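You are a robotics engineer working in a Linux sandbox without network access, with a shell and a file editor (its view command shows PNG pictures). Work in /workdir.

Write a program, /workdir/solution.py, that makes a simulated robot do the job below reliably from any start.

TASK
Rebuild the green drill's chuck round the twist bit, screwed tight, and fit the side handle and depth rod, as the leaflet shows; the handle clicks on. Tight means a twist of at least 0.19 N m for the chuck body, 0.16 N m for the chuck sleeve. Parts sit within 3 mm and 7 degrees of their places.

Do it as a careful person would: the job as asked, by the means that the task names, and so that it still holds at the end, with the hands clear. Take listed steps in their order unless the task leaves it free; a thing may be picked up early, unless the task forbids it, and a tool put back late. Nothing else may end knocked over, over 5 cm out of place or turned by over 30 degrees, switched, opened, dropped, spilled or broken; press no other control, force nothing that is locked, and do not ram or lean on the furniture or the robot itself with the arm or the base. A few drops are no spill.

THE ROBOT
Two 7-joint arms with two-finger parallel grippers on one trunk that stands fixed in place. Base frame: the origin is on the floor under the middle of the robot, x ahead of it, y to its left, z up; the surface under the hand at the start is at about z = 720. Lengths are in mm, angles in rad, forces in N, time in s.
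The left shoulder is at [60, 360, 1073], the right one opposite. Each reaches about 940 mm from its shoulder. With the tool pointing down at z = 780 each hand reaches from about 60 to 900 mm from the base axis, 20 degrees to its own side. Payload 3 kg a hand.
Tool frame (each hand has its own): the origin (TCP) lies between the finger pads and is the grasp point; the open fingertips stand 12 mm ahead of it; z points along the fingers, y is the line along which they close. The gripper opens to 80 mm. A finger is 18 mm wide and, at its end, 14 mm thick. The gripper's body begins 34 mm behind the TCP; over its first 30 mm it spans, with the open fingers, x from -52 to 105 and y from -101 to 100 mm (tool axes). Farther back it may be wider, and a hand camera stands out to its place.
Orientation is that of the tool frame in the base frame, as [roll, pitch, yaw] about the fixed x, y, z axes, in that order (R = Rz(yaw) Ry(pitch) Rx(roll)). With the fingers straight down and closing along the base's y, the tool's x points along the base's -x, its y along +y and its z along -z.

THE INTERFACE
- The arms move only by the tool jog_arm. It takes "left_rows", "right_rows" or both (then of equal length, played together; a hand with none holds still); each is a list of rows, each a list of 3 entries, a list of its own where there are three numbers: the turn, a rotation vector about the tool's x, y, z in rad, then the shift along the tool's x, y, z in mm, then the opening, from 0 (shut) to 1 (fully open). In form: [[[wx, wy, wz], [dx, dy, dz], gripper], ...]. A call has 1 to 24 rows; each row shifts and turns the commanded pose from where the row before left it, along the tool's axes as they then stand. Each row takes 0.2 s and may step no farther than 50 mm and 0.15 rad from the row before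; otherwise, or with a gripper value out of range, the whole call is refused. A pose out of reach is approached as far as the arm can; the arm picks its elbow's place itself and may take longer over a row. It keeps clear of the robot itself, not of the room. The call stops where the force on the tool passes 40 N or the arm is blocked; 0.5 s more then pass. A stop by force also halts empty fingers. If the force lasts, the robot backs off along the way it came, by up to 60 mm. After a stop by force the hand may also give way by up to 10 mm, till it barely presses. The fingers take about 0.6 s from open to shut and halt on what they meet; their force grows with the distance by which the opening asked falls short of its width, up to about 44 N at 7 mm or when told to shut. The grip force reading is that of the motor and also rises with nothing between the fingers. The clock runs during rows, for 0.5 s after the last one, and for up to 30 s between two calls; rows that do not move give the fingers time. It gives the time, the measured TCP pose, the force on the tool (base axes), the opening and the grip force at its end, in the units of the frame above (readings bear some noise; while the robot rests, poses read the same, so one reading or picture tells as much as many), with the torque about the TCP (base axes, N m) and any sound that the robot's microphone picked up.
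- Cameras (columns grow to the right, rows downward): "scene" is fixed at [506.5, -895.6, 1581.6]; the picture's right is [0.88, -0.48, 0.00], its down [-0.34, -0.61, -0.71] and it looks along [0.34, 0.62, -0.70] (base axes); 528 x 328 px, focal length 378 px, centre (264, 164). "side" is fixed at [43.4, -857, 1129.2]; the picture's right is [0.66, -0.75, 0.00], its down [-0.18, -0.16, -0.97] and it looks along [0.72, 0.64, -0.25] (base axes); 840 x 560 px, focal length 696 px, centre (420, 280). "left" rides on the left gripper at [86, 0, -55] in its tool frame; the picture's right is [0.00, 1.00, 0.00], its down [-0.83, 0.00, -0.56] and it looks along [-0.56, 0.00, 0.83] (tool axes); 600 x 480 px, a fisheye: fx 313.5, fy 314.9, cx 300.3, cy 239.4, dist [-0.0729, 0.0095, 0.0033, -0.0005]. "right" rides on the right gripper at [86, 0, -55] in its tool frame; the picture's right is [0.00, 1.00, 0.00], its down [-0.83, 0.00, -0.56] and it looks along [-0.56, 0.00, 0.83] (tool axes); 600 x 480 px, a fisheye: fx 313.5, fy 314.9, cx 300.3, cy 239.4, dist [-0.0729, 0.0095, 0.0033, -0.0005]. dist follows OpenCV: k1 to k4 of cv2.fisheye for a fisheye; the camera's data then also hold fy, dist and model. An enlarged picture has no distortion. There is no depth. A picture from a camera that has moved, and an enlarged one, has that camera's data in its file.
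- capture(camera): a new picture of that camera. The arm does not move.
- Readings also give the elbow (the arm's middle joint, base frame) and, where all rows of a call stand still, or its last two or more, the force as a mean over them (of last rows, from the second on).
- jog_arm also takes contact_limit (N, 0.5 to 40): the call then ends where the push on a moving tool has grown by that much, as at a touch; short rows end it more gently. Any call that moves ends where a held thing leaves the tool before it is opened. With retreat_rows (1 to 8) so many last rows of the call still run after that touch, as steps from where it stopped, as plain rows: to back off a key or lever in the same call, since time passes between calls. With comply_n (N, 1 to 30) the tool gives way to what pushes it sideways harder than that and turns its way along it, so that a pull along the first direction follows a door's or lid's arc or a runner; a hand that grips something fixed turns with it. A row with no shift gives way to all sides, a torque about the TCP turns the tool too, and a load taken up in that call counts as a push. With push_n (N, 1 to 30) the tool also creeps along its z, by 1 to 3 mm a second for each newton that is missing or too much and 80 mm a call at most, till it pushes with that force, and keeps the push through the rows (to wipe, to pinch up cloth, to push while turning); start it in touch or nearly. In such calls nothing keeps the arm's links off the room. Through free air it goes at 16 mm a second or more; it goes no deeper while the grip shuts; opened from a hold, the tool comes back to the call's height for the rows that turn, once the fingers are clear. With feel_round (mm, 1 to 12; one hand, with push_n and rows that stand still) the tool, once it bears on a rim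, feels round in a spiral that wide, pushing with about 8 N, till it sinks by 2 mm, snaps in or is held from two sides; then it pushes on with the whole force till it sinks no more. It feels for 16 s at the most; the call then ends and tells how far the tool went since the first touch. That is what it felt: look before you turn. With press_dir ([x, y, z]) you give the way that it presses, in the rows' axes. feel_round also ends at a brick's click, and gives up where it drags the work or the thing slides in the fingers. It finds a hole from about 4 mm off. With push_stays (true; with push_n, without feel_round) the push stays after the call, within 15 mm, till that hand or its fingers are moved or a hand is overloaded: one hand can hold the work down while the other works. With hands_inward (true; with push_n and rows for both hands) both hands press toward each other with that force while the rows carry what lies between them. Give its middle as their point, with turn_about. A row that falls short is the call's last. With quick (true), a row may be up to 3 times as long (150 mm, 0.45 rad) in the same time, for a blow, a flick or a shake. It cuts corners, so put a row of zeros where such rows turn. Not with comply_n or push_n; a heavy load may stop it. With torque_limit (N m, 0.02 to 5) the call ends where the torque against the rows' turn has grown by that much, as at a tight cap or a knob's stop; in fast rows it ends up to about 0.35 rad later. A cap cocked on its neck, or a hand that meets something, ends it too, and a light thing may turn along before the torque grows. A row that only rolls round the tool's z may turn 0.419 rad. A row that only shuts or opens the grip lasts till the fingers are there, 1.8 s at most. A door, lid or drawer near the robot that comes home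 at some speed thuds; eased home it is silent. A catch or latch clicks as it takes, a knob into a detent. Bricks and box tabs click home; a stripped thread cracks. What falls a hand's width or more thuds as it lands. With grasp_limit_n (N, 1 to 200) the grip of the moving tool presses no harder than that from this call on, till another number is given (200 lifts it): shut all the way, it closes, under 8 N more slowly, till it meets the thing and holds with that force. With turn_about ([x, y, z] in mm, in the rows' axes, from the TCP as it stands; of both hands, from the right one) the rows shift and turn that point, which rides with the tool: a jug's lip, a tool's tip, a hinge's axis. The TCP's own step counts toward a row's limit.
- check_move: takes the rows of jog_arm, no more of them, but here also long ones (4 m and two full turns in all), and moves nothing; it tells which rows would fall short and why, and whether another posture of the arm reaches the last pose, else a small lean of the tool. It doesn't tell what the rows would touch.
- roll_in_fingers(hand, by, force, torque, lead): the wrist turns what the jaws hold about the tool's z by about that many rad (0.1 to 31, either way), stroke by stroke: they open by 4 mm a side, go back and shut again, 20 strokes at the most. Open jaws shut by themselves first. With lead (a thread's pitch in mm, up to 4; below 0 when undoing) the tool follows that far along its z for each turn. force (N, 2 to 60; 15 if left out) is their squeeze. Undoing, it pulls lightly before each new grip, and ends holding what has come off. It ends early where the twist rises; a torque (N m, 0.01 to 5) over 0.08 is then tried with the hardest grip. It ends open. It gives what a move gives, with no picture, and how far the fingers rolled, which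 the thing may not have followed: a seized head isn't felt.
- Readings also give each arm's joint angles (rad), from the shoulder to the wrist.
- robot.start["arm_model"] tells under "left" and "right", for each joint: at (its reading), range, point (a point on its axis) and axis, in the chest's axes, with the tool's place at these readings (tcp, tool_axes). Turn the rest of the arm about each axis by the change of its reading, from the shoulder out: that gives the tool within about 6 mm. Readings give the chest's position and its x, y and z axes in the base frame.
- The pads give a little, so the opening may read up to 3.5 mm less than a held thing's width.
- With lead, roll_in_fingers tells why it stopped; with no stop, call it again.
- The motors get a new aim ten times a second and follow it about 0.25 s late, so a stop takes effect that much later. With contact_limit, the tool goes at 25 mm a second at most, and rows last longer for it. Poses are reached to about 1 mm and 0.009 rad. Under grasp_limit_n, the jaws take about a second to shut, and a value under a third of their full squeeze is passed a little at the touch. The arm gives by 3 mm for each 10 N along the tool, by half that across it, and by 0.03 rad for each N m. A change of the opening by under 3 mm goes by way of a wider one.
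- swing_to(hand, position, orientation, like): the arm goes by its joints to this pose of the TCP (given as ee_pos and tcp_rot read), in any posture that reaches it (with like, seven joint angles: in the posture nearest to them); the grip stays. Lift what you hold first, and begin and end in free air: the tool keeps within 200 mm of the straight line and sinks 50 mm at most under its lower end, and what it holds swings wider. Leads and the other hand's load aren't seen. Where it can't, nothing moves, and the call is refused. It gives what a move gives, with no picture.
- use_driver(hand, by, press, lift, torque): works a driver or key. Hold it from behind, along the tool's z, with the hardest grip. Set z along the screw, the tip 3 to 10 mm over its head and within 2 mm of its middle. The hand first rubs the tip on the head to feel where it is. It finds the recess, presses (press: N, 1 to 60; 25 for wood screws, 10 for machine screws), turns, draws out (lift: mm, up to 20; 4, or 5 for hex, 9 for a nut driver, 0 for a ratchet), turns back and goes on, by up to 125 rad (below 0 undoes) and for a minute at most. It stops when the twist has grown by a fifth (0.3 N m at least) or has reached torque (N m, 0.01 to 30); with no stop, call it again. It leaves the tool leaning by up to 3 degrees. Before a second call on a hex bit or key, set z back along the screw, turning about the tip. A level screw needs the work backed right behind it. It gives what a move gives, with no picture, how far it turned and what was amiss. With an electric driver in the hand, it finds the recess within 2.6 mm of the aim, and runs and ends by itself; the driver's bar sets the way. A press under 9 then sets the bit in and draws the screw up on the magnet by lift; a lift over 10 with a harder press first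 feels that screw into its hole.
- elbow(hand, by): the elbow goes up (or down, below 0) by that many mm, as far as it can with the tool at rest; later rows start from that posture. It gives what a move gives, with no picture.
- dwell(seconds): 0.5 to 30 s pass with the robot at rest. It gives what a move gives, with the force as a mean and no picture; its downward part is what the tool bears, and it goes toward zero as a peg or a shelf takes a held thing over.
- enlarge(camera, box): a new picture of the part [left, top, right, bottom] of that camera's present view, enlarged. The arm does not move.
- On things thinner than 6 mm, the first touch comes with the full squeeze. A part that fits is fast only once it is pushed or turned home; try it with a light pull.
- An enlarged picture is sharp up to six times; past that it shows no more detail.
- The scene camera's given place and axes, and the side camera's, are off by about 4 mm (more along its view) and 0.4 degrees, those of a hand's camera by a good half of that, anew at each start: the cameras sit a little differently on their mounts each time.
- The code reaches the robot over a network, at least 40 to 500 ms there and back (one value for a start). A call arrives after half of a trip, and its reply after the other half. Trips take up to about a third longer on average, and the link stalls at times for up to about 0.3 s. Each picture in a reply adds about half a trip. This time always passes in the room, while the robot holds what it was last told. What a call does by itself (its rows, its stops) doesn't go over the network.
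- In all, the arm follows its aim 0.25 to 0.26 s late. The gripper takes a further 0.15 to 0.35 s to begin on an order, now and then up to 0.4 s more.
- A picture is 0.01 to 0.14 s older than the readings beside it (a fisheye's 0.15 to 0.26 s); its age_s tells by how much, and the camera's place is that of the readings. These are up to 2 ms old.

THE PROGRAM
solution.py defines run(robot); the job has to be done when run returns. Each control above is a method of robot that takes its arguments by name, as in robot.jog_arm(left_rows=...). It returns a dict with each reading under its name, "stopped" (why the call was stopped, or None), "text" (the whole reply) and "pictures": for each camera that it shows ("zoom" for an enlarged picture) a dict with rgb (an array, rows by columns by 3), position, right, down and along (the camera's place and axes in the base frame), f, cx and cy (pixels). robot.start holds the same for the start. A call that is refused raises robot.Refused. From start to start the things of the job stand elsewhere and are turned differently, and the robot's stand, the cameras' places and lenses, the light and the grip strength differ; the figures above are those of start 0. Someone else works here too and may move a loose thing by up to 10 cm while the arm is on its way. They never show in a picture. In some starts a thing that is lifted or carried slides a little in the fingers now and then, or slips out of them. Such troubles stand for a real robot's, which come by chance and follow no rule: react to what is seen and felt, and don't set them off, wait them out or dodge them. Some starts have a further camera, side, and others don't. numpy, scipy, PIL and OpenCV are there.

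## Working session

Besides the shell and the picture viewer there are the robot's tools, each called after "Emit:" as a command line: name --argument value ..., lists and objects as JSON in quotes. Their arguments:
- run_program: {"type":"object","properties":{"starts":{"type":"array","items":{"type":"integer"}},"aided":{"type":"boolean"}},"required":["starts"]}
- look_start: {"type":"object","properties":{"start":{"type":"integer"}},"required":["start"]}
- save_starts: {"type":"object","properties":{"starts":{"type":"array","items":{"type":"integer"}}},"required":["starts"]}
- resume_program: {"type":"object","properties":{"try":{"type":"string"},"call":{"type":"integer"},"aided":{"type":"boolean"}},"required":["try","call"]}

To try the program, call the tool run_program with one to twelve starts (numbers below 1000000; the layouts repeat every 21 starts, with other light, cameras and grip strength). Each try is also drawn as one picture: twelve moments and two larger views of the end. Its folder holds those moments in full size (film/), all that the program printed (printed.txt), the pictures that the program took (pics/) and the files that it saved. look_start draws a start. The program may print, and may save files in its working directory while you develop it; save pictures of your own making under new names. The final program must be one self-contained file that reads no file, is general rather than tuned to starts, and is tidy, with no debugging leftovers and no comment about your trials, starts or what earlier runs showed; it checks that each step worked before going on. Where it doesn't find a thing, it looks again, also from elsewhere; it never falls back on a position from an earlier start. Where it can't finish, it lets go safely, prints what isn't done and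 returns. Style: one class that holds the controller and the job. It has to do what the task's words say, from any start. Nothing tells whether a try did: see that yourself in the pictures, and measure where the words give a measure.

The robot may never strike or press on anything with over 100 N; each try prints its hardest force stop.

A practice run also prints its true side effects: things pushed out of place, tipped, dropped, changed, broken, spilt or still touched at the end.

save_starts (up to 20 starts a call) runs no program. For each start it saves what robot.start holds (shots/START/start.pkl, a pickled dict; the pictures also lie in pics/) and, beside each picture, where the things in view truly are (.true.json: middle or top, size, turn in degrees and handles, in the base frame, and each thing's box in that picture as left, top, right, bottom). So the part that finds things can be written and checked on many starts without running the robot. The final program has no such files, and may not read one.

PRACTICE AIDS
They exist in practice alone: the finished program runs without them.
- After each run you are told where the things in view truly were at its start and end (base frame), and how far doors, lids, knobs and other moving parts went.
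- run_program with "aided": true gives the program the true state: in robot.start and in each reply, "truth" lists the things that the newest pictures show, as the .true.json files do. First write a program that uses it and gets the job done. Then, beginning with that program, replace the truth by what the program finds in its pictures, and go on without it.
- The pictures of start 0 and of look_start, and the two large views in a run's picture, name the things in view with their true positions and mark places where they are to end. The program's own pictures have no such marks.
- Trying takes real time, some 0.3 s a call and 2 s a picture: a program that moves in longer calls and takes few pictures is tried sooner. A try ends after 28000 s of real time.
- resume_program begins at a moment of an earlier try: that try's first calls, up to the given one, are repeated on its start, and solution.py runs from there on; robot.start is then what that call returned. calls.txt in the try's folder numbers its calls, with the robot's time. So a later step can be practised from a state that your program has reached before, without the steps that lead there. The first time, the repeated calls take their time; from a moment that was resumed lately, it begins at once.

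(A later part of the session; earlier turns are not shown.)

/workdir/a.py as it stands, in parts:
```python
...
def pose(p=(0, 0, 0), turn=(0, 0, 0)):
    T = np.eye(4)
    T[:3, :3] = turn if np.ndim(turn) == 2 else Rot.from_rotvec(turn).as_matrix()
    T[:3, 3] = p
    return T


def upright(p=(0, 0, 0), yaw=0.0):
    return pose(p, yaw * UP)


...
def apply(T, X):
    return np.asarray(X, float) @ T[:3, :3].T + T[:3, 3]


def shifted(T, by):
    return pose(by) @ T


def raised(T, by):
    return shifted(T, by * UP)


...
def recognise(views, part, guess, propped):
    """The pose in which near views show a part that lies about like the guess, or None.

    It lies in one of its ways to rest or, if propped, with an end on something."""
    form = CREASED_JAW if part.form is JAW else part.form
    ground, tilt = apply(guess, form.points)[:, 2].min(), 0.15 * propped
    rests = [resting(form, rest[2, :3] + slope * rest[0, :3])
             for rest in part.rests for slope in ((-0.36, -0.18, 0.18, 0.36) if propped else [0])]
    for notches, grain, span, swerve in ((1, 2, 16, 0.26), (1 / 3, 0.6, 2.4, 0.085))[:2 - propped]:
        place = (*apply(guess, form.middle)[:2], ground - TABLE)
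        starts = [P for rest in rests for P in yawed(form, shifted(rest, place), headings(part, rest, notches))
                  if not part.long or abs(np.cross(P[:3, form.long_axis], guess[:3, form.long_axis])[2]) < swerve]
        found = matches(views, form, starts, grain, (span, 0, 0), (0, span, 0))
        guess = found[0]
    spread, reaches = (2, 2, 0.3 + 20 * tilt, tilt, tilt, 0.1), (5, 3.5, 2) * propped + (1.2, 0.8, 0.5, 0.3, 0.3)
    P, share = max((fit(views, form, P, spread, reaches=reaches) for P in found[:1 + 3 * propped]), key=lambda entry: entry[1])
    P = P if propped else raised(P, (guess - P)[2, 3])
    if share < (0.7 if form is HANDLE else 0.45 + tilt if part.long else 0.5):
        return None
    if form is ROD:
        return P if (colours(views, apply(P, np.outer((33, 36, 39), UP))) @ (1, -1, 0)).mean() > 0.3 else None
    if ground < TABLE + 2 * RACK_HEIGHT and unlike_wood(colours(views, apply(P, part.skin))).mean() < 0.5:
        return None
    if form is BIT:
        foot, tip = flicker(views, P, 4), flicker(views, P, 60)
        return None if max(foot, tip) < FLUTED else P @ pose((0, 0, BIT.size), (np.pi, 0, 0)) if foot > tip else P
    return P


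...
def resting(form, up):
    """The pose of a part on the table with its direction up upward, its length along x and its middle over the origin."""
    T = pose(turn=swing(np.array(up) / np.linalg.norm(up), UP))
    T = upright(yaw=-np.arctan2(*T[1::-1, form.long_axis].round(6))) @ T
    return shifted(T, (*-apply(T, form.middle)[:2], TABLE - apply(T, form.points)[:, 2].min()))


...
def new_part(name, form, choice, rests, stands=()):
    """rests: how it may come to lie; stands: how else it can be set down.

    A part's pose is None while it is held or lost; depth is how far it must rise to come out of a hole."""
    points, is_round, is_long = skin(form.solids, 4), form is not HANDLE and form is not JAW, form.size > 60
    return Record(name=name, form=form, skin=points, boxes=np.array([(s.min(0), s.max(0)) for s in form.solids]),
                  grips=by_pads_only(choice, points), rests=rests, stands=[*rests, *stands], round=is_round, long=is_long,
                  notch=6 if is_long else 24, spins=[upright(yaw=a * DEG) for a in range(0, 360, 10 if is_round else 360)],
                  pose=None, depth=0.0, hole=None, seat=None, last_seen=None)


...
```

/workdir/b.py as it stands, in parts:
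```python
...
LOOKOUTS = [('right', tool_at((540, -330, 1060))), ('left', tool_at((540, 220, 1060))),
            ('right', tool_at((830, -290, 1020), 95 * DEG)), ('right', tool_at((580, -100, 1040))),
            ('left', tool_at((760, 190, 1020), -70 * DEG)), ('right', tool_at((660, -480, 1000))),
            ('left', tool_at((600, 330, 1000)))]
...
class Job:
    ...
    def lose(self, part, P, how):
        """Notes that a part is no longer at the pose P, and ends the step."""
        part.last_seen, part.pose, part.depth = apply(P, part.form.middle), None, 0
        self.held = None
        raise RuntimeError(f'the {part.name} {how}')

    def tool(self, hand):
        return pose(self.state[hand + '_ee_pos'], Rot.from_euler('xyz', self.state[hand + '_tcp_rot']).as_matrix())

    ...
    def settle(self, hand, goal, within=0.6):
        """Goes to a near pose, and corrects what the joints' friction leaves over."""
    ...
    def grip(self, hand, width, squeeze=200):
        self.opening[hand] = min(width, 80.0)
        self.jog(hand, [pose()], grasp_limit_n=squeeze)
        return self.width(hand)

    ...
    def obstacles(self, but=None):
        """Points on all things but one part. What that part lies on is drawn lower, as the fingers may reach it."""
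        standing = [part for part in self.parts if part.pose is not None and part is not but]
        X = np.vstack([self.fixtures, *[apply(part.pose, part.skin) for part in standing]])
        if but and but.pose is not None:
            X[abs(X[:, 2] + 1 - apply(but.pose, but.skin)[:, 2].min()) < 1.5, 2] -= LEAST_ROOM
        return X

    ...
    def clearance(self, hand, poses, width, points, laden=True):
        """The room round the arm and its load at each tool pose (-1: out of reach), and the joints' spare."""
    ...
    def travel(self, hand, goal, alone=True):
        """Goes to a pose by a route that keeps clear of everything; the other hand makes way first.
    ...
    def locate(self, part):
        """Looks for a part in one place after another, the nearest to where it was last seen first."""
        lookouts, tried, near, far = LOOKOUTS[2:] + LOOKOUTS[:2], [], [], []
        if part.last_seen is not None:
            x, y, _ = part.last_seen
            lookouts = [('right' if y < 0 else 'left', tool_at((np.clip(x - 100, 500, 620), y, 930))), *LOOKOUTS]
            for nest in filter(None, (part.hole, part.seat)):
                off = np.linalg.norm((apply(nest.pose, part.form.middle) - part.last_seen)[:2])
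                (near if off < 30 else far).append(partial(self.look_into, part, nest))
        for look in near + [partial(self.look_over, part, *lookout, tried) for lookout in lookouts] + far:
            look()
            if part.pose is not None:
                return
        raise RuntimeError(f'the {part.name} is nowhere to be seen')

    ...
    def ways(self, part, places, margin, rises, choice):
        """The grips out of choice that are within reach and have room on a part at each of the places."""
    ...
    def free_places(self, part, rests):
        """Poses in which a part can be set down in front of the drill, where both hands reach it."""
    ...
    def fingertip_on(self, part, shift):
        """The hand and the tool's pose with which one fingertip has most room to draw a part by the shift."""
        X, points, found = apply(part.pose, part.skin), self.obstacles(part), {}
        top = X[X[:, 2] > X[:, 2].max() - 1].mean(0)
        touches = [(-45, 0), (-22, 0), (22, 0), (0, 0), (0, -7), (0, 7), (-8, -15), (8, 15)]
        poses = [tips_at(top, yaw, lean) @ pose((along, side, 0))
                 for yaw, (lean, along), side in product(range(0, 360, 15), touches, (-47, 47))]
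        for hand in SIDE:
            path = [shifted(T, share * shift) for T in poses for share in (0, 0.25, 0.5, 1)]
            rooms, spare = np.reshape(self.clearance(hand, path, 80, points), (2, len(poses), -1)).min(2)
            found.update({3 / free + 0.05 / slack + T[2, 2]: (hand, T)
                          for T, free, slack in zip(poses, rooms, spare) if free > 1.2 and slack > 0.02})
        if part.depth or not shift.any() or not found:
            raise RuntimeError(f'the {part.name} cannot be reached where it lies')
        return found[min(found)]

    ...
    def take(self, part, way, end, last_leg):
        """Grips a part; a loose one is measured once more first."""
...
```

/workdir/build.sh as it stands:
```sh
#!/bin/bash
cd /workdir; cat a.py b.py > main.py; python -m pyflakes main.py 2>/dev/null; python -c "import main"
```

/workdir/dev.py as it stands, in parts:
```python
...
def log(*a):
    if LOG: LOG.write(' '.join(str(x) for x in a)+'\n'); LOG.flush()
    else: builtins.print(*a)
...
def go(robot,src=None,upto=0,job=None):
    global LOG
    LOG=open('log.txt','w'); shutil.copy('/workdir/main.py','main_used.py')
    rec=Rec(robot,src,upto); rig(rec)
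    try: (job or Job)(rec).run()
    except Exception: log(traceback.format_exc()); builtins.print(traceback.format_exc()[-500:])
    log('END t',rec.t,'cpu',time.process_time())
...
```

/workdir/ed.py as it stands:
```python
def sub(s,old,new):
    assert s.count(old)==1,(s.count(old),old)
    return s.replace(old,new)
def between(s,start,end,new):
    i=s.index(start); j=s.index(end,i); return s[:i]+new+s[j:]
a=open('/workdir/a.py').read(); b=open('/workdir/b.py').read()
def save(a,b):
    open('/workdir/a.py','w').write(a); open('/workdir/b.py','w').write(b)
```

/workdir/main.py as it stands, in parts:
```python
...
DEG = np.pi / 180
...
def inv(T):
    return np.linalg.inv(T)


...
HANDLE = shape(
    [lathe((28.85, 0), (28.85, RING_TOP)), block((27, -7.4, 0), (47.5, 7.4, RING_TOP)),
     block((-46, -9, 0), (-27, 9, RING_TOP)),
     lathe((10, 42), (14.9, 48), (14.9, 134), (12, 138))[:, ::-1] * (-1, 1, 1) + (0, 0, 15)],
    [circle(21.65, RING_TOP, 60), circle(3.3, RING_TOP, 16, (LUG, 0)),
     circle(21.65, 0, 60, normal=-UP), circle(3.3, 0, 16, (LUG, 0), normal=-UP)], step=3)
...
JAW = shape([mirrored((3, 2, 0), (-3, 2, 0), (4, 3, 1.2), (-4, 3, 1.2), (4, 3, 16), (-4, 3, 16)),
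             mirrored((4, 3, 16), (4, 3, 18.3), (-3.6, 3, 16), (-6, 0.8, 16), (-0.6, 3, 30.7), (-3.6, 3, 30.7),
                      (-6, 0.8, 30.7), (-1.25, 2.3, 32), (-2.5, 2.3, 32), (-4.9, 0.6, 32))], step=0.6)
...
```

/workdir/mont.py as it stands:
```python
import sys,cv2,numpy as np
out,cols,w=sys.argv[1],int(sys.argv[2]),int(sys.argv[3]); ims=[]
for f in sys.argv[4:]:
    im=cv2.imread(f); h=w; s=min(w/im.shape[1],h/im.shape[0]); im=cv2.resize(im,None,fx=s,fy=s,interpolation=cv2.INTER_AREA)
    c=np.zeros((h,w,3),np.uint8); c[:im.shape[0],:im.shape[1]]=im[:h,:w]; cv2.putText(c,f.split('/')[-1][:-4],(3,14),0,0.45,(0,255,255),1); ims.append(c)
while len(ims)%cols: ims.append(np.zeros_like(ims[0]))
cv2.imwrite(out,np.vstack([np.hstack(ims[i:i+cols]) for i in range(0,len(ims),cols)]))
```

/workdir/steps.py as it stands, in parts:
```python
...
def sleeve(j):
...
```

```bash
cd /workdir && cat > e4.py <<'EOF'
from dev import *
import dev, e2
class Odd(e2.Droppy):
    """rare paths: flipped handle, yawed hold, cocked drops, put_aside, giving up"""
    p={}; other=0
    def __init__(s,r):
        super().__init__(r); s.done=set(); s.fails=0
    def once(s,k):
        if k in s.done: return False
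        s.done.add(k); return True
    def fit_handle(s,h):
        if s.once('flip'):
            # stand it on its side, a little past upright, and let go
            rest=resting(HANDLE,(0,1,-0.75))
            rest2=resting(HANDLE,(0,-1,-0.75))
            ends=s.ways(h,s.free_places(h,[rest,rest2]),10,(4,45),[])
            picks=s.ways(h,[h.pose],22,(0,32,45),[g for g in h.grips if g.width<40])
            if picks:
                w=min(picks,key=lambda w:w.cost); s.take(h,w,w,False); hand=w.hand
                s.go(hand,raised(s.tool(hand),45),10)
                spot=apply(s.free_places(h,h.rests[:1])[0],HANDLE.middle)
                cands=[]
                for yaw in range(0,360,20):
                    for roll in (-62,62):
                        P=upright(spot+(0,0,130),yaw*DEG)@pose(turn=(roll*DEG,0,0))@pose(-HANDLE.middle)
                        cands.append(P@inv(s.held.hold))
                r,sp=s.clearance(hand,cands,30,s.obstacles())
                k=np.argmax(sp*(r>10)); dev.log('FLIP',r[k],sp[k])
                s.travel(hand,cands[k]); T=s.tool(hand)
                s.go(hand,raised(T,-40),contact_limit=5)
                s.held,held=None,s.held; s.grip(hand,80); s.lose(h,s.tool(hand)@held.hold,'slipped (flip)')
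        super().fit_handle(h)
    def check_hold(s,*l):
        super().check_hold(*l)
        if s.held.part is s.handle: s.held.hold=s.held.hold@upright(yaw=s.rng.choice([-4,4])*DEG)
    def insert(s,hand,T,depth,*a,**k):
        part=s.held.part
        if part is s.body or part.form is JAW:
            if s.once(id(part)):
                ang=s.rng.uniform(0,6.28); d=s.rng.uniform(2,6)*np.array([np.cos(ang),np.sin(ang),0])
                s.settle(hand,shifted(raised(T,depth+s.rng.uniform(3,10)),d),1); held,s.held=s.held,None
                s.grip(hand,held.grip.width+9); dev.log('DROP',part.name,d); s.lose(part,s.tool(hand)@held.hold,'slipped (over seat)')
        if part is s.body and s.fails<3:
            s.fails+=1; raise RuntimeError('the body does not go in (induced)')
        if part is s.bit: raise RuntimeError('the bit does not go in (induced)')
        super().insert(hand,T,depth,*a,**k)
EOF
cat > solution.py <<'EOF'
import sys; sys.path.insert(0,'/workdir')
import dev, e4
def run(robot): dev.go(robot,job=e4.Odd)
EOF
```

```text
(no output)
```

Emit:
run_program --starts '[69,64,68,77]' --aided true

```text
start 69: the program ran to its end; ended at 1777 s after 616 calls; force stops 0; side effects: none; picture: runs/033_start69/film.png
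truly, at the start (base frame, mm): chuck jaw middle [775.0, 181.0, 761.0], turned -90.0 degrees; chuck jaw middle [775.0, 131.0, 761.0], turned -90.0 degrees; chuck jaw middle [775.0, 81.0, 761.0], turned -90.0 degrees; lacing twist bit middle [825.0, 130.0, 772.0], turned -90.0 degrees; depth rod middle [825.0, 70.0, 787.0], turned -90.0 degrees; side handle middle [666.0, 61.0, 735.0], turned 60.0 degrees; chuck body middle [847.0, -344.0, 736.0], turned -97.0 degrees; chuck sleeve middle [634.0, -140.0, 738.0], turned -134.0 degrees
truly, at the end (base frame, mm): chuck jaw middle [1077.0, -332.0, 726.0], turned -7.0 degrees; chuck jaw middle [775.0, 131.0, 761.0], turned -90.0 degrees; chuck jaw middle [775.0, 81.0, 761.0], turned -90.0 degrees; lacing twist bit middle [825.0, 130.0, 772.0], turned -90.0 degrees; depth rod middle [825.0, 70.0, 787.0], turned -90.0 degrees; side handle middle [780.0, -85.0, 933.0], turned -90.0 degrees; chuck body middle [780.0, -130.0, 961.0], turned -5.0 degrees; chuck sleeve middle [634.0, -140.0, 738.0], turned -134.0 degrees
#40 t=71.8 Trouble: the side handle slipped (flip).
#107 t=0 Trouble: the side handle is nowhere to be seen.
#183 t=466.9 Trouble: the chuck body slipped (over seat).
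#254 t=626.3 Trouble: the chuck jaw slipped (over seat).
#392 t=0 Trouble: the chuck jaw is nowhere to be seen.
#517 t=0 Trouble: the chuck jaw is nowhere to be seen.
#610 t=0 Trouble: the chuck jaw cannot be reached where it lies.
#611 t=1650.4 Trouble: the chuck jaw cannot be reached where it lies.
#612 t=1681.2 Trouble: the chuck jaw cannot be reached where it lies.
#613 t=1710.2 Trouble: the chuck jaw cannot be reached where it lies.
#614 t=1739.4 Trouble: the chuck jaw cannot be reached where it lies.
#616 t=1776.6 Not fitted: chuck jaw, twist bit, chuck sleeve, depth rod; the chuck jaw cannot be reached where it lies.

start 64: the program ran to its end; ended at 814 s after 274 calls; force stops 0; side effects: dr handle on the floor; picture: runs/033_start64/film.png
truly, at the start (base frame, mm): chuck jaw middle [775.0, 281.0, 761.0], turned -90.0 degrees; chuck jaw middle [775.0, 231.0, 761.0], turned -90.0 degrees; chuck jaw middle [775.0, 181.0, 761.0], turned -90.0 degrees; lacing twist bit middle [825.0, 230.0, 772.0], turned -90.0 degrees; depth rod middle [825.0, 170.0, 787.0], turned -90.0 degrees; side handle middle [691.0, 372.0, 735.0], turned 16.0 degrees; chuck body middle [726.0, -301.0, 736.0], turned 74.0 degrees; chuck sleeve middle [637.0, -168.0, 738.0], turned -172.0 degrees
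truly, at the end (base frame, mm): chuck jaw middle [775.0, 281.0, 761.0], turned -90.0 degrees; chuck jaw middle [775.0, 231.0, 761.0], turned -90.0 degrees; chuck jaw middle [775.0, 181.0, 761.0], turned -90.0 degrees; lacing twist bit middle [825.0, 230.0, 772.0], turned -90.0 degrees; depth rod middle [825.0, 170.0, 787.0], turned -90.0 degrees; side handle middle [740.0, -174.0, 15.0], turned -87.0 degrees; chuck body middle [726.0, -301.0, 736.0], turned 74.0 degrees; chuck sleeve middle [637.0, -168.0, 738.0], turned -172.0 degrees
#42 t=78.8 Trouble: the side handle slipped (flip).
#90 t=0 Trouble: the side handle is nowhere to be seen.
#138 t=0 Trouble: the side handle is nowhere to be seen.
#178 t=0 Trouble: the side handle is nowhere to be seen.
#226 t=0 Trouble: the side handle is nowhere to be seen.
#273 t=0 Trouble: the side handle is nowhere to be seen.
#274 t=813.7 Not fitted: side handle, chuck body, chuck jaw, twist bit, chuck sleeve, depth rod; the side handle is nowhere to be seen.

start 68: the program ran to its end; ended at 1638 s after 525 calls; force stops 0; side effects: dr handle on the floor; picture: runs/033_start68/film.png
truly, at the start (base frame, mm): chuck jaw middle [775.0, 181.0, 761.0], turned -90.0 degrees; chuck jaw middle [775.0, 131.0, 761.0], turned -90.0 degrees; chuck jaw middle [775.0, 81.0, 761.0], turned -90.0 degrees; lacing twist bit middle [825.0, 130.0, 772.0], turned -90.0 degrees; depth rod middle [825.0, 70.0, 787.0], turned -90.0 degrees; side handle middle [696.0, 10.0, 735.0], turned 3.0 degrees; chuck body middle [698.0, -118.0, 736.0], turned -122.0 degrees; chuck sleeve middle [705.0, -438.0, 738.0], turned 64.0 degrees
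truly, at the end (base frame, mm): chuck jaw middle [775.0, 181.0, 761.0], turned -90.0 degrees; chuck jaw middle [775.0, 131.0, 761.0], turned -90.0 degrees; chuck jaw middle [775.0, 81.0, 761.0], turned -90.0 degrees; lacing twist bit middle [825.0, 130.0, 772.0], turned -90.0 degrees; depth rod middle [825.0, 70.0, 787.0], turned -90.0 degrees; side handle middle [323.0, -51.0, 14.0], turned 8.0 degrees; chuck body middle [698.0, -118.0, 736.0], turned -122.0 degrees; chuck sleeve middle [705.0, -438.0, 738.0], turned 64.0 degrees
#41 t=81.2 Trouble: the side handle slipped (flip).
#83 t=206.7 Trouble: the side handle does not come between the fingers.
#164 t=0 Trouble: the side handle is nowhere to be seen.
#253 t=0 Trouble: the side handle is nowhere to be seen.
#345 t=0 Trouble: the side handle is nowhere to be seen.
#434 t=0 Trouble: the side handle is nowhere to be seen.
#523 t=0 Trouble: the side handle is nowhere to be seen.
#525 t=1637.4 Not fitted: side handle, chuck body, chuck jaw, twist bit, chuck sleeve, depth rod; the side handle is nowhere to be seen.

start 77: the program ran to its end; ended at 1400 s after 595 calls; force stops 0; side effects: none; picture: runs/033_start77/film.png
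truly, at the start (base frame, mm): chuck jaw middle [775.0, 181.0, 761.0], turned -90.0 degrees; chuck jaw middle [775.0, 131.0, 761.0], turned -90.0 degrees; chuck jaw middle [775.0, 81.0, 761.0], turned -90.0 degrees; lacing twist bit middle [825.0, 130.0, 772.0], turned -90.0 degrees; depth rod middle [825.0, 70.0, 787.0], turned -90.0 degrees; side handle middle [689.0, 27.0, 735.0], turned 86.0 degrees; chuck body middle [740.0, -367.0, 736.0], turned 119.0 degrees; chuck sleeve middle [596.0, -234.0, 738.0], turned -113.0 degrees; spare burr middle [825.0, 190.0, 756.0], turned -90.0 degrees
truly, at the end (base frame, mm): chuck jaw middle [775.0, 181.0, 761.0], turned -90.0 degrees; chuck jaw middle [775.0, 131.0, 761.0], turned -90.0 degrees; chuck jaw middle [775.0, 81.0, 761.0], turned -90.0 degrees; lacing twist bit middle [825.0, 130.0, 772.0], turned -90.0 degrees; depth rod middle [825.0, 70.0, 787.0], turned -90.0 degrees; side handle middle [779.0, -85.0, 933.0], turned -89.0 degrees; chuck body middle [1065.0, 59.0, 738.0], turned 155.0 degrees; chuck sleeve middle [596.0, -234.0, 738.0], turned -113.0 degrees
#41 t=76.0 Trouble: the side handle slipped (flip).
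#101 t=199.2 Trouble: the chuck body slipped (over seat).
#194 t=0 Trouble: the chuck body is nowhere to be seen.
#295 t=0 Trouble: the chuck body is nowhere to be seen.
#394 t=0 Trouble: the chuck body is nowhere to be seen.
#490 t=0 Trouble: the chuck body is nowhere to be seen.
#594 t=0 Trouble: the chuck body is nowhere to be seen.
#595 t=1400.3 Not fitted: chuck body, chuck jaw, twist bit, chuck sleeve, depth rod; the chuck body is nowhere to be seen.
```

```bash
cd /workdir; for s in 69 64 68 77; do echo "== $s"; grep -E "DROP|TRUTH|FOUND|FLIP|plan |>>>" runs/033_start$s/log.txt | cut -c1-230 | head -24; done
```

```text
== 69
FLIP 25.0 1.2188561470945498
>>> 40 Trouble: the side handle slipped (flip).
TRUTH side handle heard  last [601.54  47.02 824.17] [([565.0, 110.0, 734.0], 0.0, 165, [712.0, 756.0])]
>>> 107 Trouble: the side handle is nowhere to be seen.
TRUTH side handle heard  last [601.54  47.02 824.17] [([565.0, 110.0, 734.0], 0.0, 165, [712.0, 756.0])]
FOUND side handle [564.89 109.56 733.51] up [ 0.   -0.24 -0.97] axis [ 0.    0.24 -0.97] [([565.0, 110.0, 734.0], 0.0, 165, [712.0, 756.0])] t21
  plan side handle right grip 29 at [536. 110. 737.  -1.  18.   0. 180.] to [603.  44. 784.  69.  19.  -0. -75.] False 1.24 3.35 cpu5.7
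  plan side handle right grip 5 at [600.  48. 860. -56. -33.   0. 120.] to [ 780. -131.  935.   25.   -0.    0.   89.] True 1.36 0.82 cpu1.8
  plan chuck body right grip 0 at [ 846. -344.  747.    0.    0.    0.  -90.] to [ 780. -130.  976.    0.    0.    0.   -0.] True 0.57 0.23 cpu5.0
DROP chuck body [0.81 4.72 0.  ]
>>> 183 Trouble: the chuck body slipped (over seat).
TRUTH chuck body heard  last [ 781.14 -125.29  980.23] [([780.0, -130.0, 966.0], -9.0, 0, [949.0, 982.0])]
FOUND chuck body [ 780.07 -129.71  965.46] up [0.01 0.   1.  ] axis [-0.01 -0.    1.  ] [([780.0, -130.0, 966.0], -9.0, 0, [949.0, 982.0])] t9
  plan chuck jaw left grip 0 at [775. 177. 770.   0.   0.   0. -90.] to [655.  22. 745.   0.   0.   0.   0.] False 0.60 1.57 cpu8.7
  plan chuck jaw right grip 3 at [657.  22. 746.   0.   8.  -0.  -0.] to [ 774. -117.  988.   -7.   -3.    0.  115.] True 0.44 0.72 cpu2.9
DROP chuck jaw [-0.26 -4.    0.  ]
>>> 254 Trouble: the chuck jaw slipped (over seat).
TRUTH chuck jaw heard thudthud last [ 777.17 -126.35  997.19] [([1077.0, -332.0, 726.0], -7.0, 90, [723.0, 729.0]), ([775.0, 131.0, 761.0], -90.0, 0, [745.0, 777.0]), ([775.0, 81.0, 761.0], -90.0, 0, [745.0, 777.0])]
>>> 392 Trouble: the chuck jaw is nowhere to be seen.
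TRUTH chuck jaw heard thudthud last [ 777.17 -126.35  997.19] [([1077.0, -332.0, 726.0], -7.0, 90, [723.0, 729.0]), ([775.0, 131.0, 761.0], -90.0, 0, [745.0, 777.0]), ([775.0, 81.0, 761.0], -90.0, 0, [745.0, 777.0])]
>>> 517 Trouble: the chuck jaw is nowhere to be seen.
TRUTH chuck jaw heard thudthud last [ 777.17 -126.35  997.19] [([1077.0, -332.0, 726.0], -7.0, 90, [723.0, 729.0]), ([775.0, 131.0, 761.0], -90.0, 0, [745.0, 777.0]), ([775.0, 81.0, 761.0], -90.0, 0, [745.0, 777.0])]
FOUND chuck jaw [858.33 -89.08 724.96] up [0.99 0.   0.13] axis [-0.   -0.99  0.13] [([1077.0, -332.0, 726.0], -7.0, 90, [723.0, 729.0]), ([775.0, 131.0, 761.0], -90.0, 0, [745.0, 777.0]), ([775.0, 81.0, 761.0], -90.0, 0, [745.0, 
  plan none chuck jaw
== 64
FLIP 25.0 1.2282955186110098
>>> 42 Trouble: the side handle slipped (flip).
TRUTH side handle heard thud, thud last [605.15 148.17 824.44] [([740.0, -174.0, 15.0], -87.0, 0, [0.0, 30.0])]
>>> 90 Trouble: the side handle is nowhere to be seen.
TRUTH side handle heard thud, thud last [605.15 148.17 824.44] [([740.0, -174.0, 15.0], -87.0, 0, [0.0, 30.0])]
>>> 138 Trouble: the side handle is nowhere to be seen.
TRUTH side handle heard thud, thud last [605.15 148.17 824.44] [([740.0, -174.0, 15.0], -87.0, 0, [0.0, 30.0])]
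>>> 178 Trouble: the side handle is nowhere to be seen.
TRUTH side handle heard thud, thud last [605.15 148.17 824.44] [([740.0, -174.0, 15.0], -87.0, 0, [0.0, 30.0])]
>>> 226 Trouble: the side handle is nowhere to be seen.
TRUTH side handle heard thud, thud last [605.15 148.17 824.44] [([740.0, -174.0, 15.0], -87.0, 0, [0.0, 30.0])]
>>> 273 Trouble: the side handle is nowhere to be seen.
>>> 274 Not fitted: side handle, chuck body, chuck jaw, twist bit, chuck sleeve, depth rod; the side handle is nowhere to be seen.
== 68
FLIP 25.0 1.2126527128228186
>>> 41 Trouble: the side handle slipped (flip).
TRUTH side handle heard  last [600.63  44.89 823.92] [([569.0, 100.0, 734.0], 9.0, 165, [712.0, 756.0])]
FOUND side handle [568.71  99.88 733.79] up [ 0.    0.26 -0.97] axis [ 0.05 -0.25 -0.97] [([569.0, 100.0, 734.0], 9.0, 165, [712.0, 756.0])] t32
  plan side handle left grip 24 at [ 540.   95.  737.   -3.   17.    0. -171.] to [ 600.   42.  784.   69.  -19.    0. -105.] False 1.09 4.57 cpu5.1
  plan side handle left grip 10 at [ 603.   49.  798.  -53.   31.    0. -120.] to [601.  36. 739.  29.  -0.   0. -90.] False 1.13 2.35 cpu6.2
>>> 83 Trouble: the side handle does not come between the fingers.
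TRUTH side handle heard thud, thud last [604.07  38.08 812.74] [([323.0, -51.0, 14.0], 8.0, 165, [-8.0, 36.0])]
>>> 164 Trouble: the side handle is nowhere to be seen.
TRUTH side handle heard thud, thud last [604.07  38.08 812.74] [([323.0, -51.0, 14.0], 8.0, 165, [-8.0, 36.0])]
>>> 253 Trouble: the side handle is nowhere to be seen.
TRUTH side handle heard thud, thud last [604.07  38.08 812.74] [([323.0, -51.0, 14.0], 8.0, 165, [-8.0, 36.0])]
>>> 345 Trouble: the side handle is nowhere to be seen.
TRUTH side handle heard thud, thud last [604.07  38.08 812.74] [([323.0, -51.0, 14.0], 8.0, 165, [-8.0, 36.0])]
>>> 434 Trouble: the side handle is nowhere to be seen.
TRUTH side handle heard thud, thud last [604.07  38.08 812.74] [([323.0, -51.0, 14.0], 8.0, 165, [-8.0, 36.0])]
>>> 523 Trouble: the side handle is nowhere to be seen.
>>> 525 Not fitted: side handle, chuck body, chuck jaw, twist bit, chuck sleeve, depth rod; the side handle is nowhere to be seen.
== 77
FLIP 25.0 1.1868405815975647
>>> 41 Trouble: the side handle slipped (flip).
TRUTH side handle heard  last [596.14  40.43 824.32] [([574.0, 47.0, 735.0], 47.0, 0, [720.0, 750.0])]
FOUND side handle [574.2   46.21 734.95] up [0. 0. 1.] axis [0. 0. 1.] [([574.0, 47.0, 735.0], 47.0, 0, [720.0, 750.0])] t29
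  plan side handle right grip 1 at [605.  79. 736.   0.   0.   0. 207.] to [ 780. -130.  934.    0.    0.    0.   71.] True 1.03 0.57 cpu1.0
  plan chuck body right grip 0 at [ 741. -367.  747.    0.    0.    0.   30.] to [ 780. -130.  976.    0.    0.    0.   -0.] True 0.40 0.23 cpu4.8
DROP chuck body [3.71 1.18 0.  ]
>>> 101 Trouble: the chuck body slipped (over seat).
TRUTH chuck body heard thud, thud last [ 783.74 -129.31  976.  ] [([902.0, 37.0, 738.0], -160.0, 101, [713.0, 763.0])]
>>> 194 Trouble: the chuck body is nowhere to be seen.
TRUTH chuck body heard thud, thud last [ 783.74 -129.31  976.  ] [([1065.0, 59.0, 738.0], 155.0, 101, [710.0, 766.0])]
>>> 295 Trouble: the chuck body is nowhere to be seen.
TRUTH chuck body heard thud, thud last [ 783.74 -129.31  976.  ] [([1065.0, 59.0, 738.0], 155.0, 101, [710.0, 766.0])]
>>> 394 Trouble: the chuck body is nowhere to be seen.
TRUTH chuck body heard thud, thud last [ 783.74 -129.31  976.  ] [([1065.0, 59.0, 738.0], 155.0, 101, [710.0, 766.0])]
>>> 490 Trouble: the chuck body is nowhere to be seen.
TRUTH chuck body heard thud, thud last [ 783.74 -129.31  976.  ] [([1065.0, 59.0, 738.0], 155.0, 101, [710.0, 766.0])]
>>> 594 Trouble: the chuck body is nowhere to be seen.
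>>> 595 Not fitted: chuck body, chuck jaw, twist bit, chuck sleeve, depth rod; the chuck body is nowhere to be seen.
```

```bash
cd /workdir && grep -B3 "FOUND chuck jaw" runs/033_start69/log.txt | cut -c1-200; sed -n '/FOUND side handle/,/83 Trouble/p' runs/033_start68/log.txt | cut -c1-200 | tail -32; ls runs/033_start69/ov | tail -4
```

```text
#607 t=1614.6 travel<near_views  right=24 p=[861.7 -72.0 992.0] F=[0.5 1.1 0.1] Mz=-0.01 w=79.9  
#608 t=1618.3 travel<near_views  right=15 p=[862.4 -72.2 958.8] F=[0.1 0.5 -0.4] Mz=0.02 w=79.9  
  fit 610 <genexpr> CREASED_JAW [858.37 -73.09 723.75] yaw89.9 tilt82.3 share=0.76 
FOUND chuck jaw [858.33 -89.08 724.96] up [0.99 0.   0.13] axis [-0.   -0.99  0.13] [([1077.0, -332.0, 726.0], -7.0, 90, [723.0, 729.0]), ([775.0, 131.0, 761.0], -90.0, 0, [745.0, 777.0]), ([775.0, 81
#66 t=155.3 travel<carry  left=10 p=[599.5 40.6 830.5] F=[-0.5 0.7 -1.5] Mz=0.0 w=28.7  
  fit 69 refit_hold HANDLE [593.49  32.92 904.45] yaw90.2 tilt90.4 share=0.67 err[-0.2  1.6 -0.9] true yaw87.0 tilt90 z[767.0, 953.0]
  fit 69 refit_hold HANDLE [593.26  31.41 910.01] yaw-100.8 tilt89.8 share=0.70 err[-0.3  0.5  4.8] true yaw87.0 tilt90 z[767.0, 953.0]
  fit 69 refit_hold HANDLE [593.17  32.53 906.62] yaw104.8 tilt90.2 share=0.67 err[-0.3  1.3  1.3] true yaw87.0 tilt90 z[767.0, 953.0]
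  fit 69 refit_hold HANDLE [592.98  32.62 902.76] yaw126.3 tilt90.1 share=0.72 err[-0.3  1.3 -2.5] true yaw87.0 tilt90 z[767.0, 953.0]
  fit 69 refit_hold HANDLE [593.24  32.62 902.34] yaw97.4 tilt90.2 share=0.69 err[-0.2  1.4 -3. ] true yaw87.0 tilt90 z[767.0, 953.0]
  fit 69 refit_hold HANDLE [593.3   33.4  896.54] yaw98.0 tilt90.4 share=0.57 err[-0.1  1.9 -8.8] true yaw87.0 tilt90 z[767.0, 953.0]
  fit 69 refit_hold HANDLE [593.92  35.11 895.15] yaw82.5 tilt91.6 share=0.61 err[  0.1   2.8 -10.5] true yaw87.0 tilt90 z[767.0, 953.0]
  fit 69 refit_hold HANDLE [593.29  33.17 890.4 ] yaw108.2 tilt90.3 share=0.53 err[ -0.2   1.8 -14.9] true yaw87.0 tilt90 z[767.0, 953.0]
  fit 69 refit_hold HANDLE [594.39  35.85 883.01] yaw74.9 tilt92.0 share=0.52 err[  0.4   3.2 -22.7] true yaw87.0 tilt90 z[767.0, 953.0]
  fit 69 refit_hold HANDLE [593.27  31.41 910.01] yaw-100.0 tilt89.8 share=0.70 err[-0.3  0.5  4.8] true yaw87.0 tilt90 z[767.0, 953.0]
  fit 69 refit_hold HANDLE [593.17  32.53 906.62] yaw104.8 tilt90.2 share=0.67 err[-0.3  1.3  1.3] true yaw87.0 tilt90 z[767.0, 953.0]
  fit 69 refit_hold HANDLE [592.98  32.62 902.76] yaw126.3 tilt90.1 share=0.72 err[-0.3  1.3 -2.5] true yaw87.0 tilt90 z[767.0, 953.0]
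  fit 69 refit_hold HANDLE [593.24  32.62 902.34] yaw97.4 tilt90.2 share=0.69 err[-0.2  1.4 -3. ] true yaw87.0 tilt90 z[767.0, 953.0]
  fit 69 refit_hold HANDLE [593.38  33.63 896.41] yaw91.8 tilt90.5 share=0.57 err[-0.1  2.1 -9. ] true yaw87.0 tilt90 z[767.0, 953.0]
  fit 69 refit_hold HANDLE [593.92  35.11 895.15] yaw82.5 tilt91.6 share=0.61 err[  0.1   2.8 -10.5] true yaw87.0 tilt90 z[767.0, 953.0]
  fit 69 refit_hold HANDLE [593.55  34.5  886.52] yaw82.3 tilt90.9 share=0.55 err[  0.1   2.6 -19. ] true yaw87.0 tilt90 z[767.0, 953.0]
  fit 69 refit_hold HANDLE [593.63  33.89 883.5 ] yaw84.0 tilt90.6 share=0.49 err[ -0.    2.4 -21.9] true yaw87.0 tilt90 z[767.0, 953.0]
#70 t=166.8 set_down<fetch  left=8 cl=4 p=[595.9 43.2 792.6] F=[-0.2 0.1 -0.7] Mz=-0.03 w=28.7 cpu6.5 
#71 t=169.9 set_down<fetch  left=16 cl=2 p=[594.9 43.3 784.1] F=[0.6 -0.6 1.3] Mz=-0.05 w=28.7  stopped in row 11: CONTACT
#72 t=171.4 grip<let_go  left=1 grasp_limit_n=200 p=[594.9 43.3 784.1] F=[-1.3 -0.1 0.6] Mz=0.01 w=51.7  
#73 t=173.1 lift<let_go  left=4 p=[594.1 43.7 816.1] F=[-0.7 -0.5 -0.8] Mz=0.02 w=51.7  
  plan side handle left grip 10 at [ 603.   49.  798.  -53.   31.    0. -120.] to [601.  36. 739.  29.  -0.   0. -90.] False 1.13 2.35 cpu6.2
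#74 t=190.6 travel<take  left=24 p=[477.3 38.9 936.2] F=[-0.8 -0.6 -0.7] Mz=0.02 w=51.7 cpu11.8 
#75 t=195.8 travel<take  left=22 p=[602.4 48.6 829.3] F=[0.4 -0.1 0.4] Mz=-0.03 w=51.7  
  fit 78 take HANDLE [596.24  25.34 857.99] yaw-121.6 tilt90.0 share=0.31 err[281.1  89.1 798.7] true yaw8.0 tilt165 z[-8.0, 36.0]
#79 t=200.4 settle<take  left=2 cl=8 p=[606.9 42.6 829.8] F=[0.0 0.2 -0.5] Mz=-0.04 w=51.7  
#80 t=201.5 settle<take  left=1 cl=8 p=[607.8 41.7 829.7] F=[0.1 0.6 -0.1] Mz=-0.02 w=51.7  
#81 t=202.6 settle<take  left=1 cl=8 p=[606.6 41.7 829.7] F=[0.3 -1.0 0.3] Mz=-0.03 w=51.7  
#82 t=204.8 take<fetch  left=7 cl=5 p=[607.5 41.3 798.5] F=[-0.4 -0.1 0.4] Mz=0.0 w=51.7  
#83 t=206.7 grip<take  left=1 grasp_limit_n=200 p=[606.8 41.6 798.4] F=[-0.1 0.0 -0.6] Mz=0.0 w=0.2  
>>> 83 Trouble: the side handle does not come between the fingers.
0593_<genexpr>_CREASED_JAW0.jpg
0593_<genexpr>_CREASED_JAW1.jpg
0610_<genexpr>_CREASED_JAW0.jpg
0610_<genexpr>_CREASED_JAW1.jpg
```

```bash
cd /workdir && O=runs/033_start69/ov; python mont.py tmp/m.png 4 320 $O/0610*0.jpg $O/0610*1.jpg $(ls runs/033_start68/ov/0069* | head -2); sed -n '/FOUND side handle/,/83 Trouble/p' runs/033_start68/log.txt | cut -c1-200 | head -14; sed -n '/40 Trouble/,/107 Trouble/p' runs/033_start69/log.txt | grep -E "fit|look_over" | cut -c1-170 | head -30
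```

```text
FOUND side handle [568.71  99.88 733.79] up [ 0.    0.26 -0.97] axis [ 0.05 -0.25 -0.97] [([569.0, 100.0, 734.0], 9.0, 165, [712.0, 756.0])] t32
  plan side handle left grip 24 at [ 540.   95.  737.   -3.   17.    0. -171.] to [ 600.   42.  784.   69.  -19.    0. -105.] False 1.09 4.57 cpu5.1
#57 t=135.5 travel<take  left=20 p=[540.7 96.0 768.8] F=[-0.8 -0.1 0.2] Mz=0.02 w=52.1 cpu15.2 
  fit 60 take HANDLE [611.95 110.88 748.54] yaw9.0 tilt165.1 share=0.72 err[-1.1  0.  -0.1] true yaw9.0 tilt165 z[712.0, 756.0]
#61 t=139.9 settle<take  left=1 cl=8 p=[540.2 95.7 768.7] F=[0.2 -0.7 0.7] Mz=0.0 w=52.1  
#62 t=142.2 take<fetch  left=7 cl=5 p=[539.6 95.5 738.4] F=[-0.7 0.3 0.0] Mz=0.01 w=52.1  
#63 t=144.2 grip<take  left=1 grasp_limit_n=200 p=[539.6 95.7 738.5] F=[0.7 -1.2 0.0] Mz=0.0 w=28.7  
#64 t=146.0 fetch<fit_handle  left=5 p=[539.5 96.3 782.0] F=[0.3 -0.1 -1.5] Mz=0.03 w=28.7  
#65 t=152.4 travel<carry  left=24 p=[607.2 54.4 829.9] F=[-0.5 -0.2 -0.7] Mz=-0.01 w=28.7  
#66 t=155.3 travel<carry  left=10 p=[599.5 40.6 830.5] F=[-0.5 0.7 -1.5] Mz=0.0 w=28.7  
  fit 69 refit_hold HANDLE [593.49  32.92 904.45] yaw90.2 tilt90.4 share=0.67 err[-0.2  1.6 -0.9] true yaw87.0 tilt90 z[767.0, 953.0]
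  fit 69 refit_hold HANDLE [593.26  31.41 910.01] yaw-100.8 tilt89.8 share=0.70 err[-0.3  0.5  4.8] true yaw87.0 tilt90 z[767.0, 953.0]
  fit 69 refit_hold HANDLE [593.17  32.53 906.62] yaw104.8 tilt90.2 share=0.67 err[-0.3  1.3  1.3] true yaw87.0 tilt90 z[767.0, 953.0]
  fit 69 refit_hold HANDLE [592.98  32.62 902.76] yaw126.3 tilt90.1 share=0.72 err[-0.3  1.3 -2.5] true yaw87.0 tilt90 z[767.0, 953.0]
#45 t=83.3 travel<look_over  left=13 p=[501.3 47.3 933.8] F=[0.4 0.3 0.4] Mz=0.01 w=0.0  
  fit 55 <genexpr> HANDLE [608.96 105.94 749.02] yaw-0.1 tilt165.4 share=0.57 err[-1.3 -0.2  0.6] true yaw0.0 tilt165 z[712.0, 756.0]
  fit 55 <genexpr> HANDLE [609.76 105.97 748.23] yaw0.3 tilt166.1 share=0.68 err[-0.5 -0.7 -0.4] true yaw0.0 tilt165 z[712.0, 756.0]
  fit 55 <genexpr> HANDLE [609.77 105.98 748.25] yaw0.2 tilt166.1 share=0.68 err[-0.5 -0.6 -0.4] true yaw0.0 tilt165 z[712.0, 756.0]
  fit 55 <genexpr> HANDLE [611.53 112.98 740.74] yaw0.2 tilt13.4 share=0.26 err[-0.6  0.5 13.2] true yaw0.0 tilt165 z[712.0, 756.0]
  fit 55 <genexpr> HANDLE [607.21 113.03 768.71] yaw0.4 tilt167.9 share=0.26 err[-0.1  0.6 12.9] true yaw0.0 tilt165 z[712.0, 756.0]
  fit 63 <genexpr> HANDLE [609.77 106.   748.82] yaw-178.1 tilt165.4 share=0.45 err[89.9  1.2  0.4] true yaw0.0 tilt165 z[712.0, 756.0]
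  fit 63 <genexpr> HANDLE [609.34 106.18 748.04] yaw-177.1 tilt164.3 share=0.43 err[90.5  2.3  4. ] true yaw0.0 tilt165 z[712.0, 756.0]
  fit 63 <genexpr> HANDLE [609.35 106.17 748.04] yaw-177.2 tilt164.3 share=0.44 err[90.5  2.2  4. ] true yaw0.0 tilt165 z[712.0, 756.0]
  fit 63 <genexpr> HANDLE [608.51 106.85 747.62] yaw169.8 tilt162.0 share=0.28 err[90.4 -7.4  6.1] true yaw0.0 tilt165 z[712.0, 756.0]
  fit 63 <genexpr> HANDLE [608.6  106.45 748.61] yaw174.8 tilt164.0 share=0.33 err[90.2 -3.9  4.5] true yaw0.0 tilt165 z[712.0, 756.0]
#66 t=142.2 travel<look_over  right=4 p=[540.9 -329.4 1063.1] F=[0.0 -0.1 -0.7] Mz=-0.01 w=0.0  
  fit 77 <genexpr> HANDLE [650.53  82.91 719.87] yaw-15.6 tilt0.0 share=0.14 err[ 41.9 -14.9   0.8] true yaw0.0 tilt165 z[712.0, 756.0]
  fit 77 <genexpr> HANDLE [633.31  80.87 736.37] yaw-18.0 tilt20.2 share=0.16 err[ 32.1 -18.7  31.6] true yaw0.0 tilt165 z[712.0, 756.0]
  fit 77 <genexpr> HANDLE [639.94  69.42 735.04] yaw-23.6 tilt21.5 share=0.12 err[ 41.4 -26.   31.6] true yaw0.0 tilt165 z[712.0, 756.0]
  fit 77 <genexpr> HANDLE [645.8   89.64 749.02] yaw-18.6 tilt161.0 share=0.15 err[35.1 -9.7  6.9] true yaw0.0 tilt165 z[712.0, 756.0]
  fit 77 <genexpr> HANDLE [645.24  83.37 745.82] yaw-17.2 tilt157.2 share=0.16 err[36.5 -8.   8. ] true yaw0.0 tilt165 z[712.0, 756.0]
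  fit 85 <genexpr> HANDLE [498.81  58.   720.  ] yaw-150.0 tilt0.0 share=0.11 err[-27.  -29.4   0.9] true yaw0.0 tilt165 z[712.0, 756.0]
  fit 85 <genexpr> HANDLE [506.93  69.92 793.11] yaw-150.7 tilt156.2 share=0.16 err[-23.7 -24.7  29.9] true yaw0.0 tilt165 z[712.0, 756.0]
  fit 85 <genexpr> HANDLE [510.95  62.72 795.57] yaw-146.1 tilt152.9 share=0.19 err[-21.4 -30.4  31.3] true yaw0.0 tilt165 z[712.0, 756.0]
  fit 85 <genexpr> HANDLE [512.33  66.43 795.28] yaw-150.6 tilt157.0 share=0.18 err[-21.7 -23.4  31.2] true yaw0.0 tilt165 z[712.0, 756.0]
  fit 85 <genexpr> HANDLE [502.82  62.24 765.03] yaw-149.5 tilt21.9 share=0.18 err[-20.5 -24.9  28.5] true yaw0.0 tilt165 z[712.0, 756.0]
#86 t=201.0 travel<look_over  left=18 p=[540.9 220.1 1064.0] F=[-0.1 -0.2 0.6] Mz=0.01 w=0.2 cpu10.1 
#90 t=214.4 travel<look_over  right=19 p=[830.3 -290.2 1026.1] F=[0.7 0.5 0.7] Mz=-0.03 w=0.0  
#93 t=226.0 travel<look_over  right=19 p=[579.1 -99.9 1043.4] F=[-0.8 -0.2 0.6] Mz=0.01 w=0.0 cpu5.9 
#97 t=240.0 travel<look_over  left=15 p=[759.7 189.9 1023.5] F=[0.0 0.2 -0.3] Mz=-0.06 w=0.2  
#101 t=253.2 travel<look_over  right=8 p=[660.3 -480.9 1004.3] F=[-0.7 -0.1 0.1] Mz=0.0 w=0.0  
#105 t=264.6 travel<look_over  left=6 p=[600.5 330.6 1004.0] F=[-0.3 0.4 0.6] Mz=0.05 w=0.2  
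```

View /workdir/tmp/m.png

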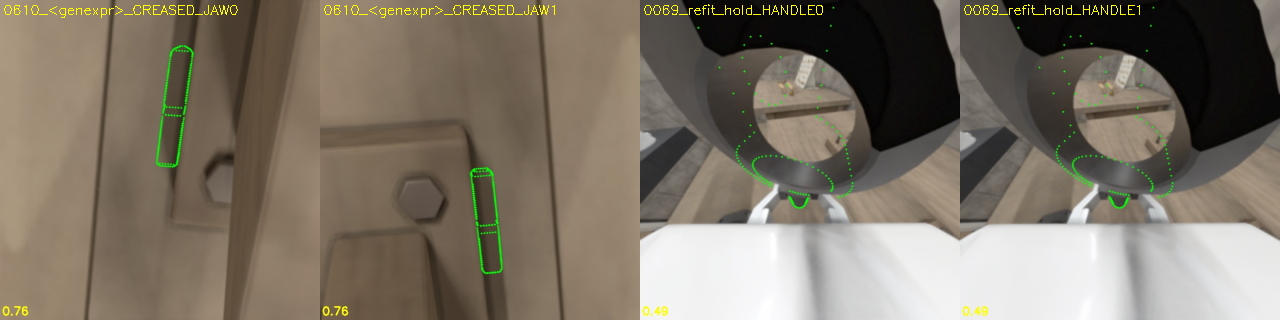

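```bash
cd /workdir && for s in 69 77; do grep -E "insert<fit_handle|square|press<fit_handle|sits HANDLE|press<insert.*w=57" runs/033_start$s/log.txt | cut -c1-170; echo; done; grep -h "<genexpr> HANDLE\|recognise HANDLE" runs/0[123]*/log.txt | sed -E 's/.*tilt([0-9.]+) share=([0-9.]+) err\[([^]]*)\] true yaw[-0-9.]+ tilt([0-9]+).*/\2 tilt \1 true \4 err \3/' | awk '$1>0.47 && $1<0.8' | sort | uniq | tail -30
```

```text
#158 t=414.2 insert<fit_handle  right=10 cl=3 p=[779.8 -131.8 950.1] F=[-0.1 0.7 -0.9] Mz=-0.01 w=57.6  stopped in row 7: CONTACT
#159 t=415.6 press<insert  right=4 push_n=5 p=[779.8 -131.6 945.1] F=[3.3 1.3 1.2] Mz=-0.02 w=57.6  
  fit 161 square HANDLE [ 779.67 -128.91  928.5 ] yaw-86.7 tilt0.4 share=0.90 err[ 0.1  1.2 -0.3] true yaw-87.0 tilt0 z[929.0, 960.0]
#162 t=418.3 square<fit_handle  right=2 cl=10 p=[779.5 -131.5 944.6] F=[2.9 1.9 -0.6] Mz=-0.02 w=57.6  
#163 t=419.7 press<fit_handle  right=4 push_n=10 p=[779.8 -131.5 933.9] F=[6.0 2.6 5.1] Mz=0.17 w=57.6  heard: snap
  fit 167 sits HANDLE [ 779.99 -129.65  917.7 ] yaw-90.3 tilt0.1 share=0.74 err[ 0.2  0.6 -0.4] true yaw-90.0 tilt0 z[918.0, 948.0]

#77 t=157.5 insert<fit_handle  right=10 cl=3 p=[779.8 -130.4 942.0] F=[0.2 0.3 -1.2] Mz=-0.01 w=57.5  
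  fit 80 square HANDLE [ 779.91 -130.09  924.09] yaw-92.7 tilt0.0 share=0.84 err[ 0.   0.1 -0.9] true yaw-93.0 tilt0 z[924.0, 956.0]
#81 t=160.9 square<fit_handle  right=2 cl=10 p=[780.1 -130.2 941.5] F=[0.5 0.4 -1.0] Mz=0.02 w=57.5  
#82 t=162.4 press<fit_handle  right=4 push_n=10 p=[780.0 -130.0 934.6] F=[-1.4 0.0 8.9] Mz=0.03 w=57.5  heard: snap
  fit 87 sits HANDLE [ 779.81 -130.04  917.48] yaw-88.7 tilt0.1 share=0.69 err[-0.2  0.2 -0.5] true yaw-89.0 tilt0 z[918.0, 948.0]

0.57 tilt 165.4 true 165 err -1.3 -0.2  0.6
0.68 tilt 166.1 true 165 err -0.5 -0.6 -0.4
0.68 tilt 166.1 true 165 err -0.5 -0.7 -0.4
0.69 tilt 165.4 true 165 err  0.  -0.4 -0.1
0.71 tilt 165.1 true 165 err -0.3 -0.1 -0.2
0.72 tilt 166.3 true 165 err -0.1 -0.4 -0.5
0.79 tilt 0.0 true 0 err  0.1  0.2 -0.9
```

```bash
cd /workdir && cat > tmp/e_c8_4.py <<'EOF'
import sys; sys.path.insert(0,'/workdir')
from ed import *
a=sub(a,"if share < (0.7 if form is HANDLE","if share < (0.62 if form is HANDLE")
a=sub(a,"seat=None, last_seen=None)","seat=None, last_seen=None, lost_at=[])")
b=sub(b,"""        self.held = None
        raise RuntimeError(f'the {part.name} {how}')""","""        part.lost_at.append(part.last_seen)
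        self.held = None
        raise RuntimeError(f'the {part.name} {how}')""")
b=sub(b,'''the nearest to where it was last seen first."""
        lookouts, tried, near, far = LOOKOUTS[2:] + LOOKOUTS[:2], [], [], []
''','''the nearest to where it was last seen first.

        A place where it was lost twice may hold a mere likeness of it, and is passed over for one round."""
        tried = [p for p in part.lost_at if (np.linalg.norm(part.lost_at - p, axis=1) < 8).sum() > 1]
        lookouts, near, far = LOOKOUTS[2:] + LOOKOUTS[:2], [], []
''')
b=sub(b,"""        raise RuntimeError(f'the {part.name} is nowhere to be seen')""","""        part.lost_at = []
        raise RuntimeError(f'the {part.name} is nowhere to be seen')""")
b=sub(b,"""            raise RuntimeError(f'the {part.name} cannot be reached where it lies')""","""            self.lose(part, part.pose, 'cannot be reached where it lies')""")
save(a,b)
EOF
python tmp/e_c8_4.py && ./build.sh; grep -n "\.lose(" b.py | cut -c1-170
```

```text
42:            self.lose(held.part, self.tool(held.hand) @ held.hold, 'slipped out of the fingers')
524:            self.lose(part, part.pose, 'cannot be reached where it lies')
538:        self.lose(part, shifted(part.pose, shift * touched), 'had to be drawn into the open')
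555:                self.lose(part, way.place, 'is not where it was')
565:            self.lose(part, part.pose, 'does not come between the fingers')
620:            self.lose(held.part, held.place, 'had to be moved into the open')
741:            self.lose(part, part.pose, 'does not stay in its place')
```

```bash
cd /workdir && cat > e5.py <<'EOF'
from dev import *
import dev, e2
class Mix(e2.Edgy):
    """edge drops, put_aside for some parts, giving up on the rod"""
    p={'twist bit':1,'chuck jaw':.35,'depth rod':1}
    def __init__(s,r):
        super().__init__(r); s.victims=[s.parts[i] for i in s.rng.choice(7,2,replace=False)]; s.fails={}
    def insert(s,hand,T,depth,*a,**k):
        part=s.held.part
        if any(part is v for v in s.victims) and s.fails.get(id(part),0)<3 or part is s.rod and s.count.get(id(part)) and s.sleeve.seat:
            s.fails[id(part)]=s.fails.get(id(part),0)+1; raise RuntimeError(f'the {part.name} does not go in (induced)')
        super().insert(hand,T,depth,*a,**k)
EOF
cat > solution.py <<'EOF'
import sys; sys.path.insert(0,'/workdir')
import dev, e5
def run(robot): dev.go(robot,job=e5.Mix)
EOF
```

```text
(no output)
```

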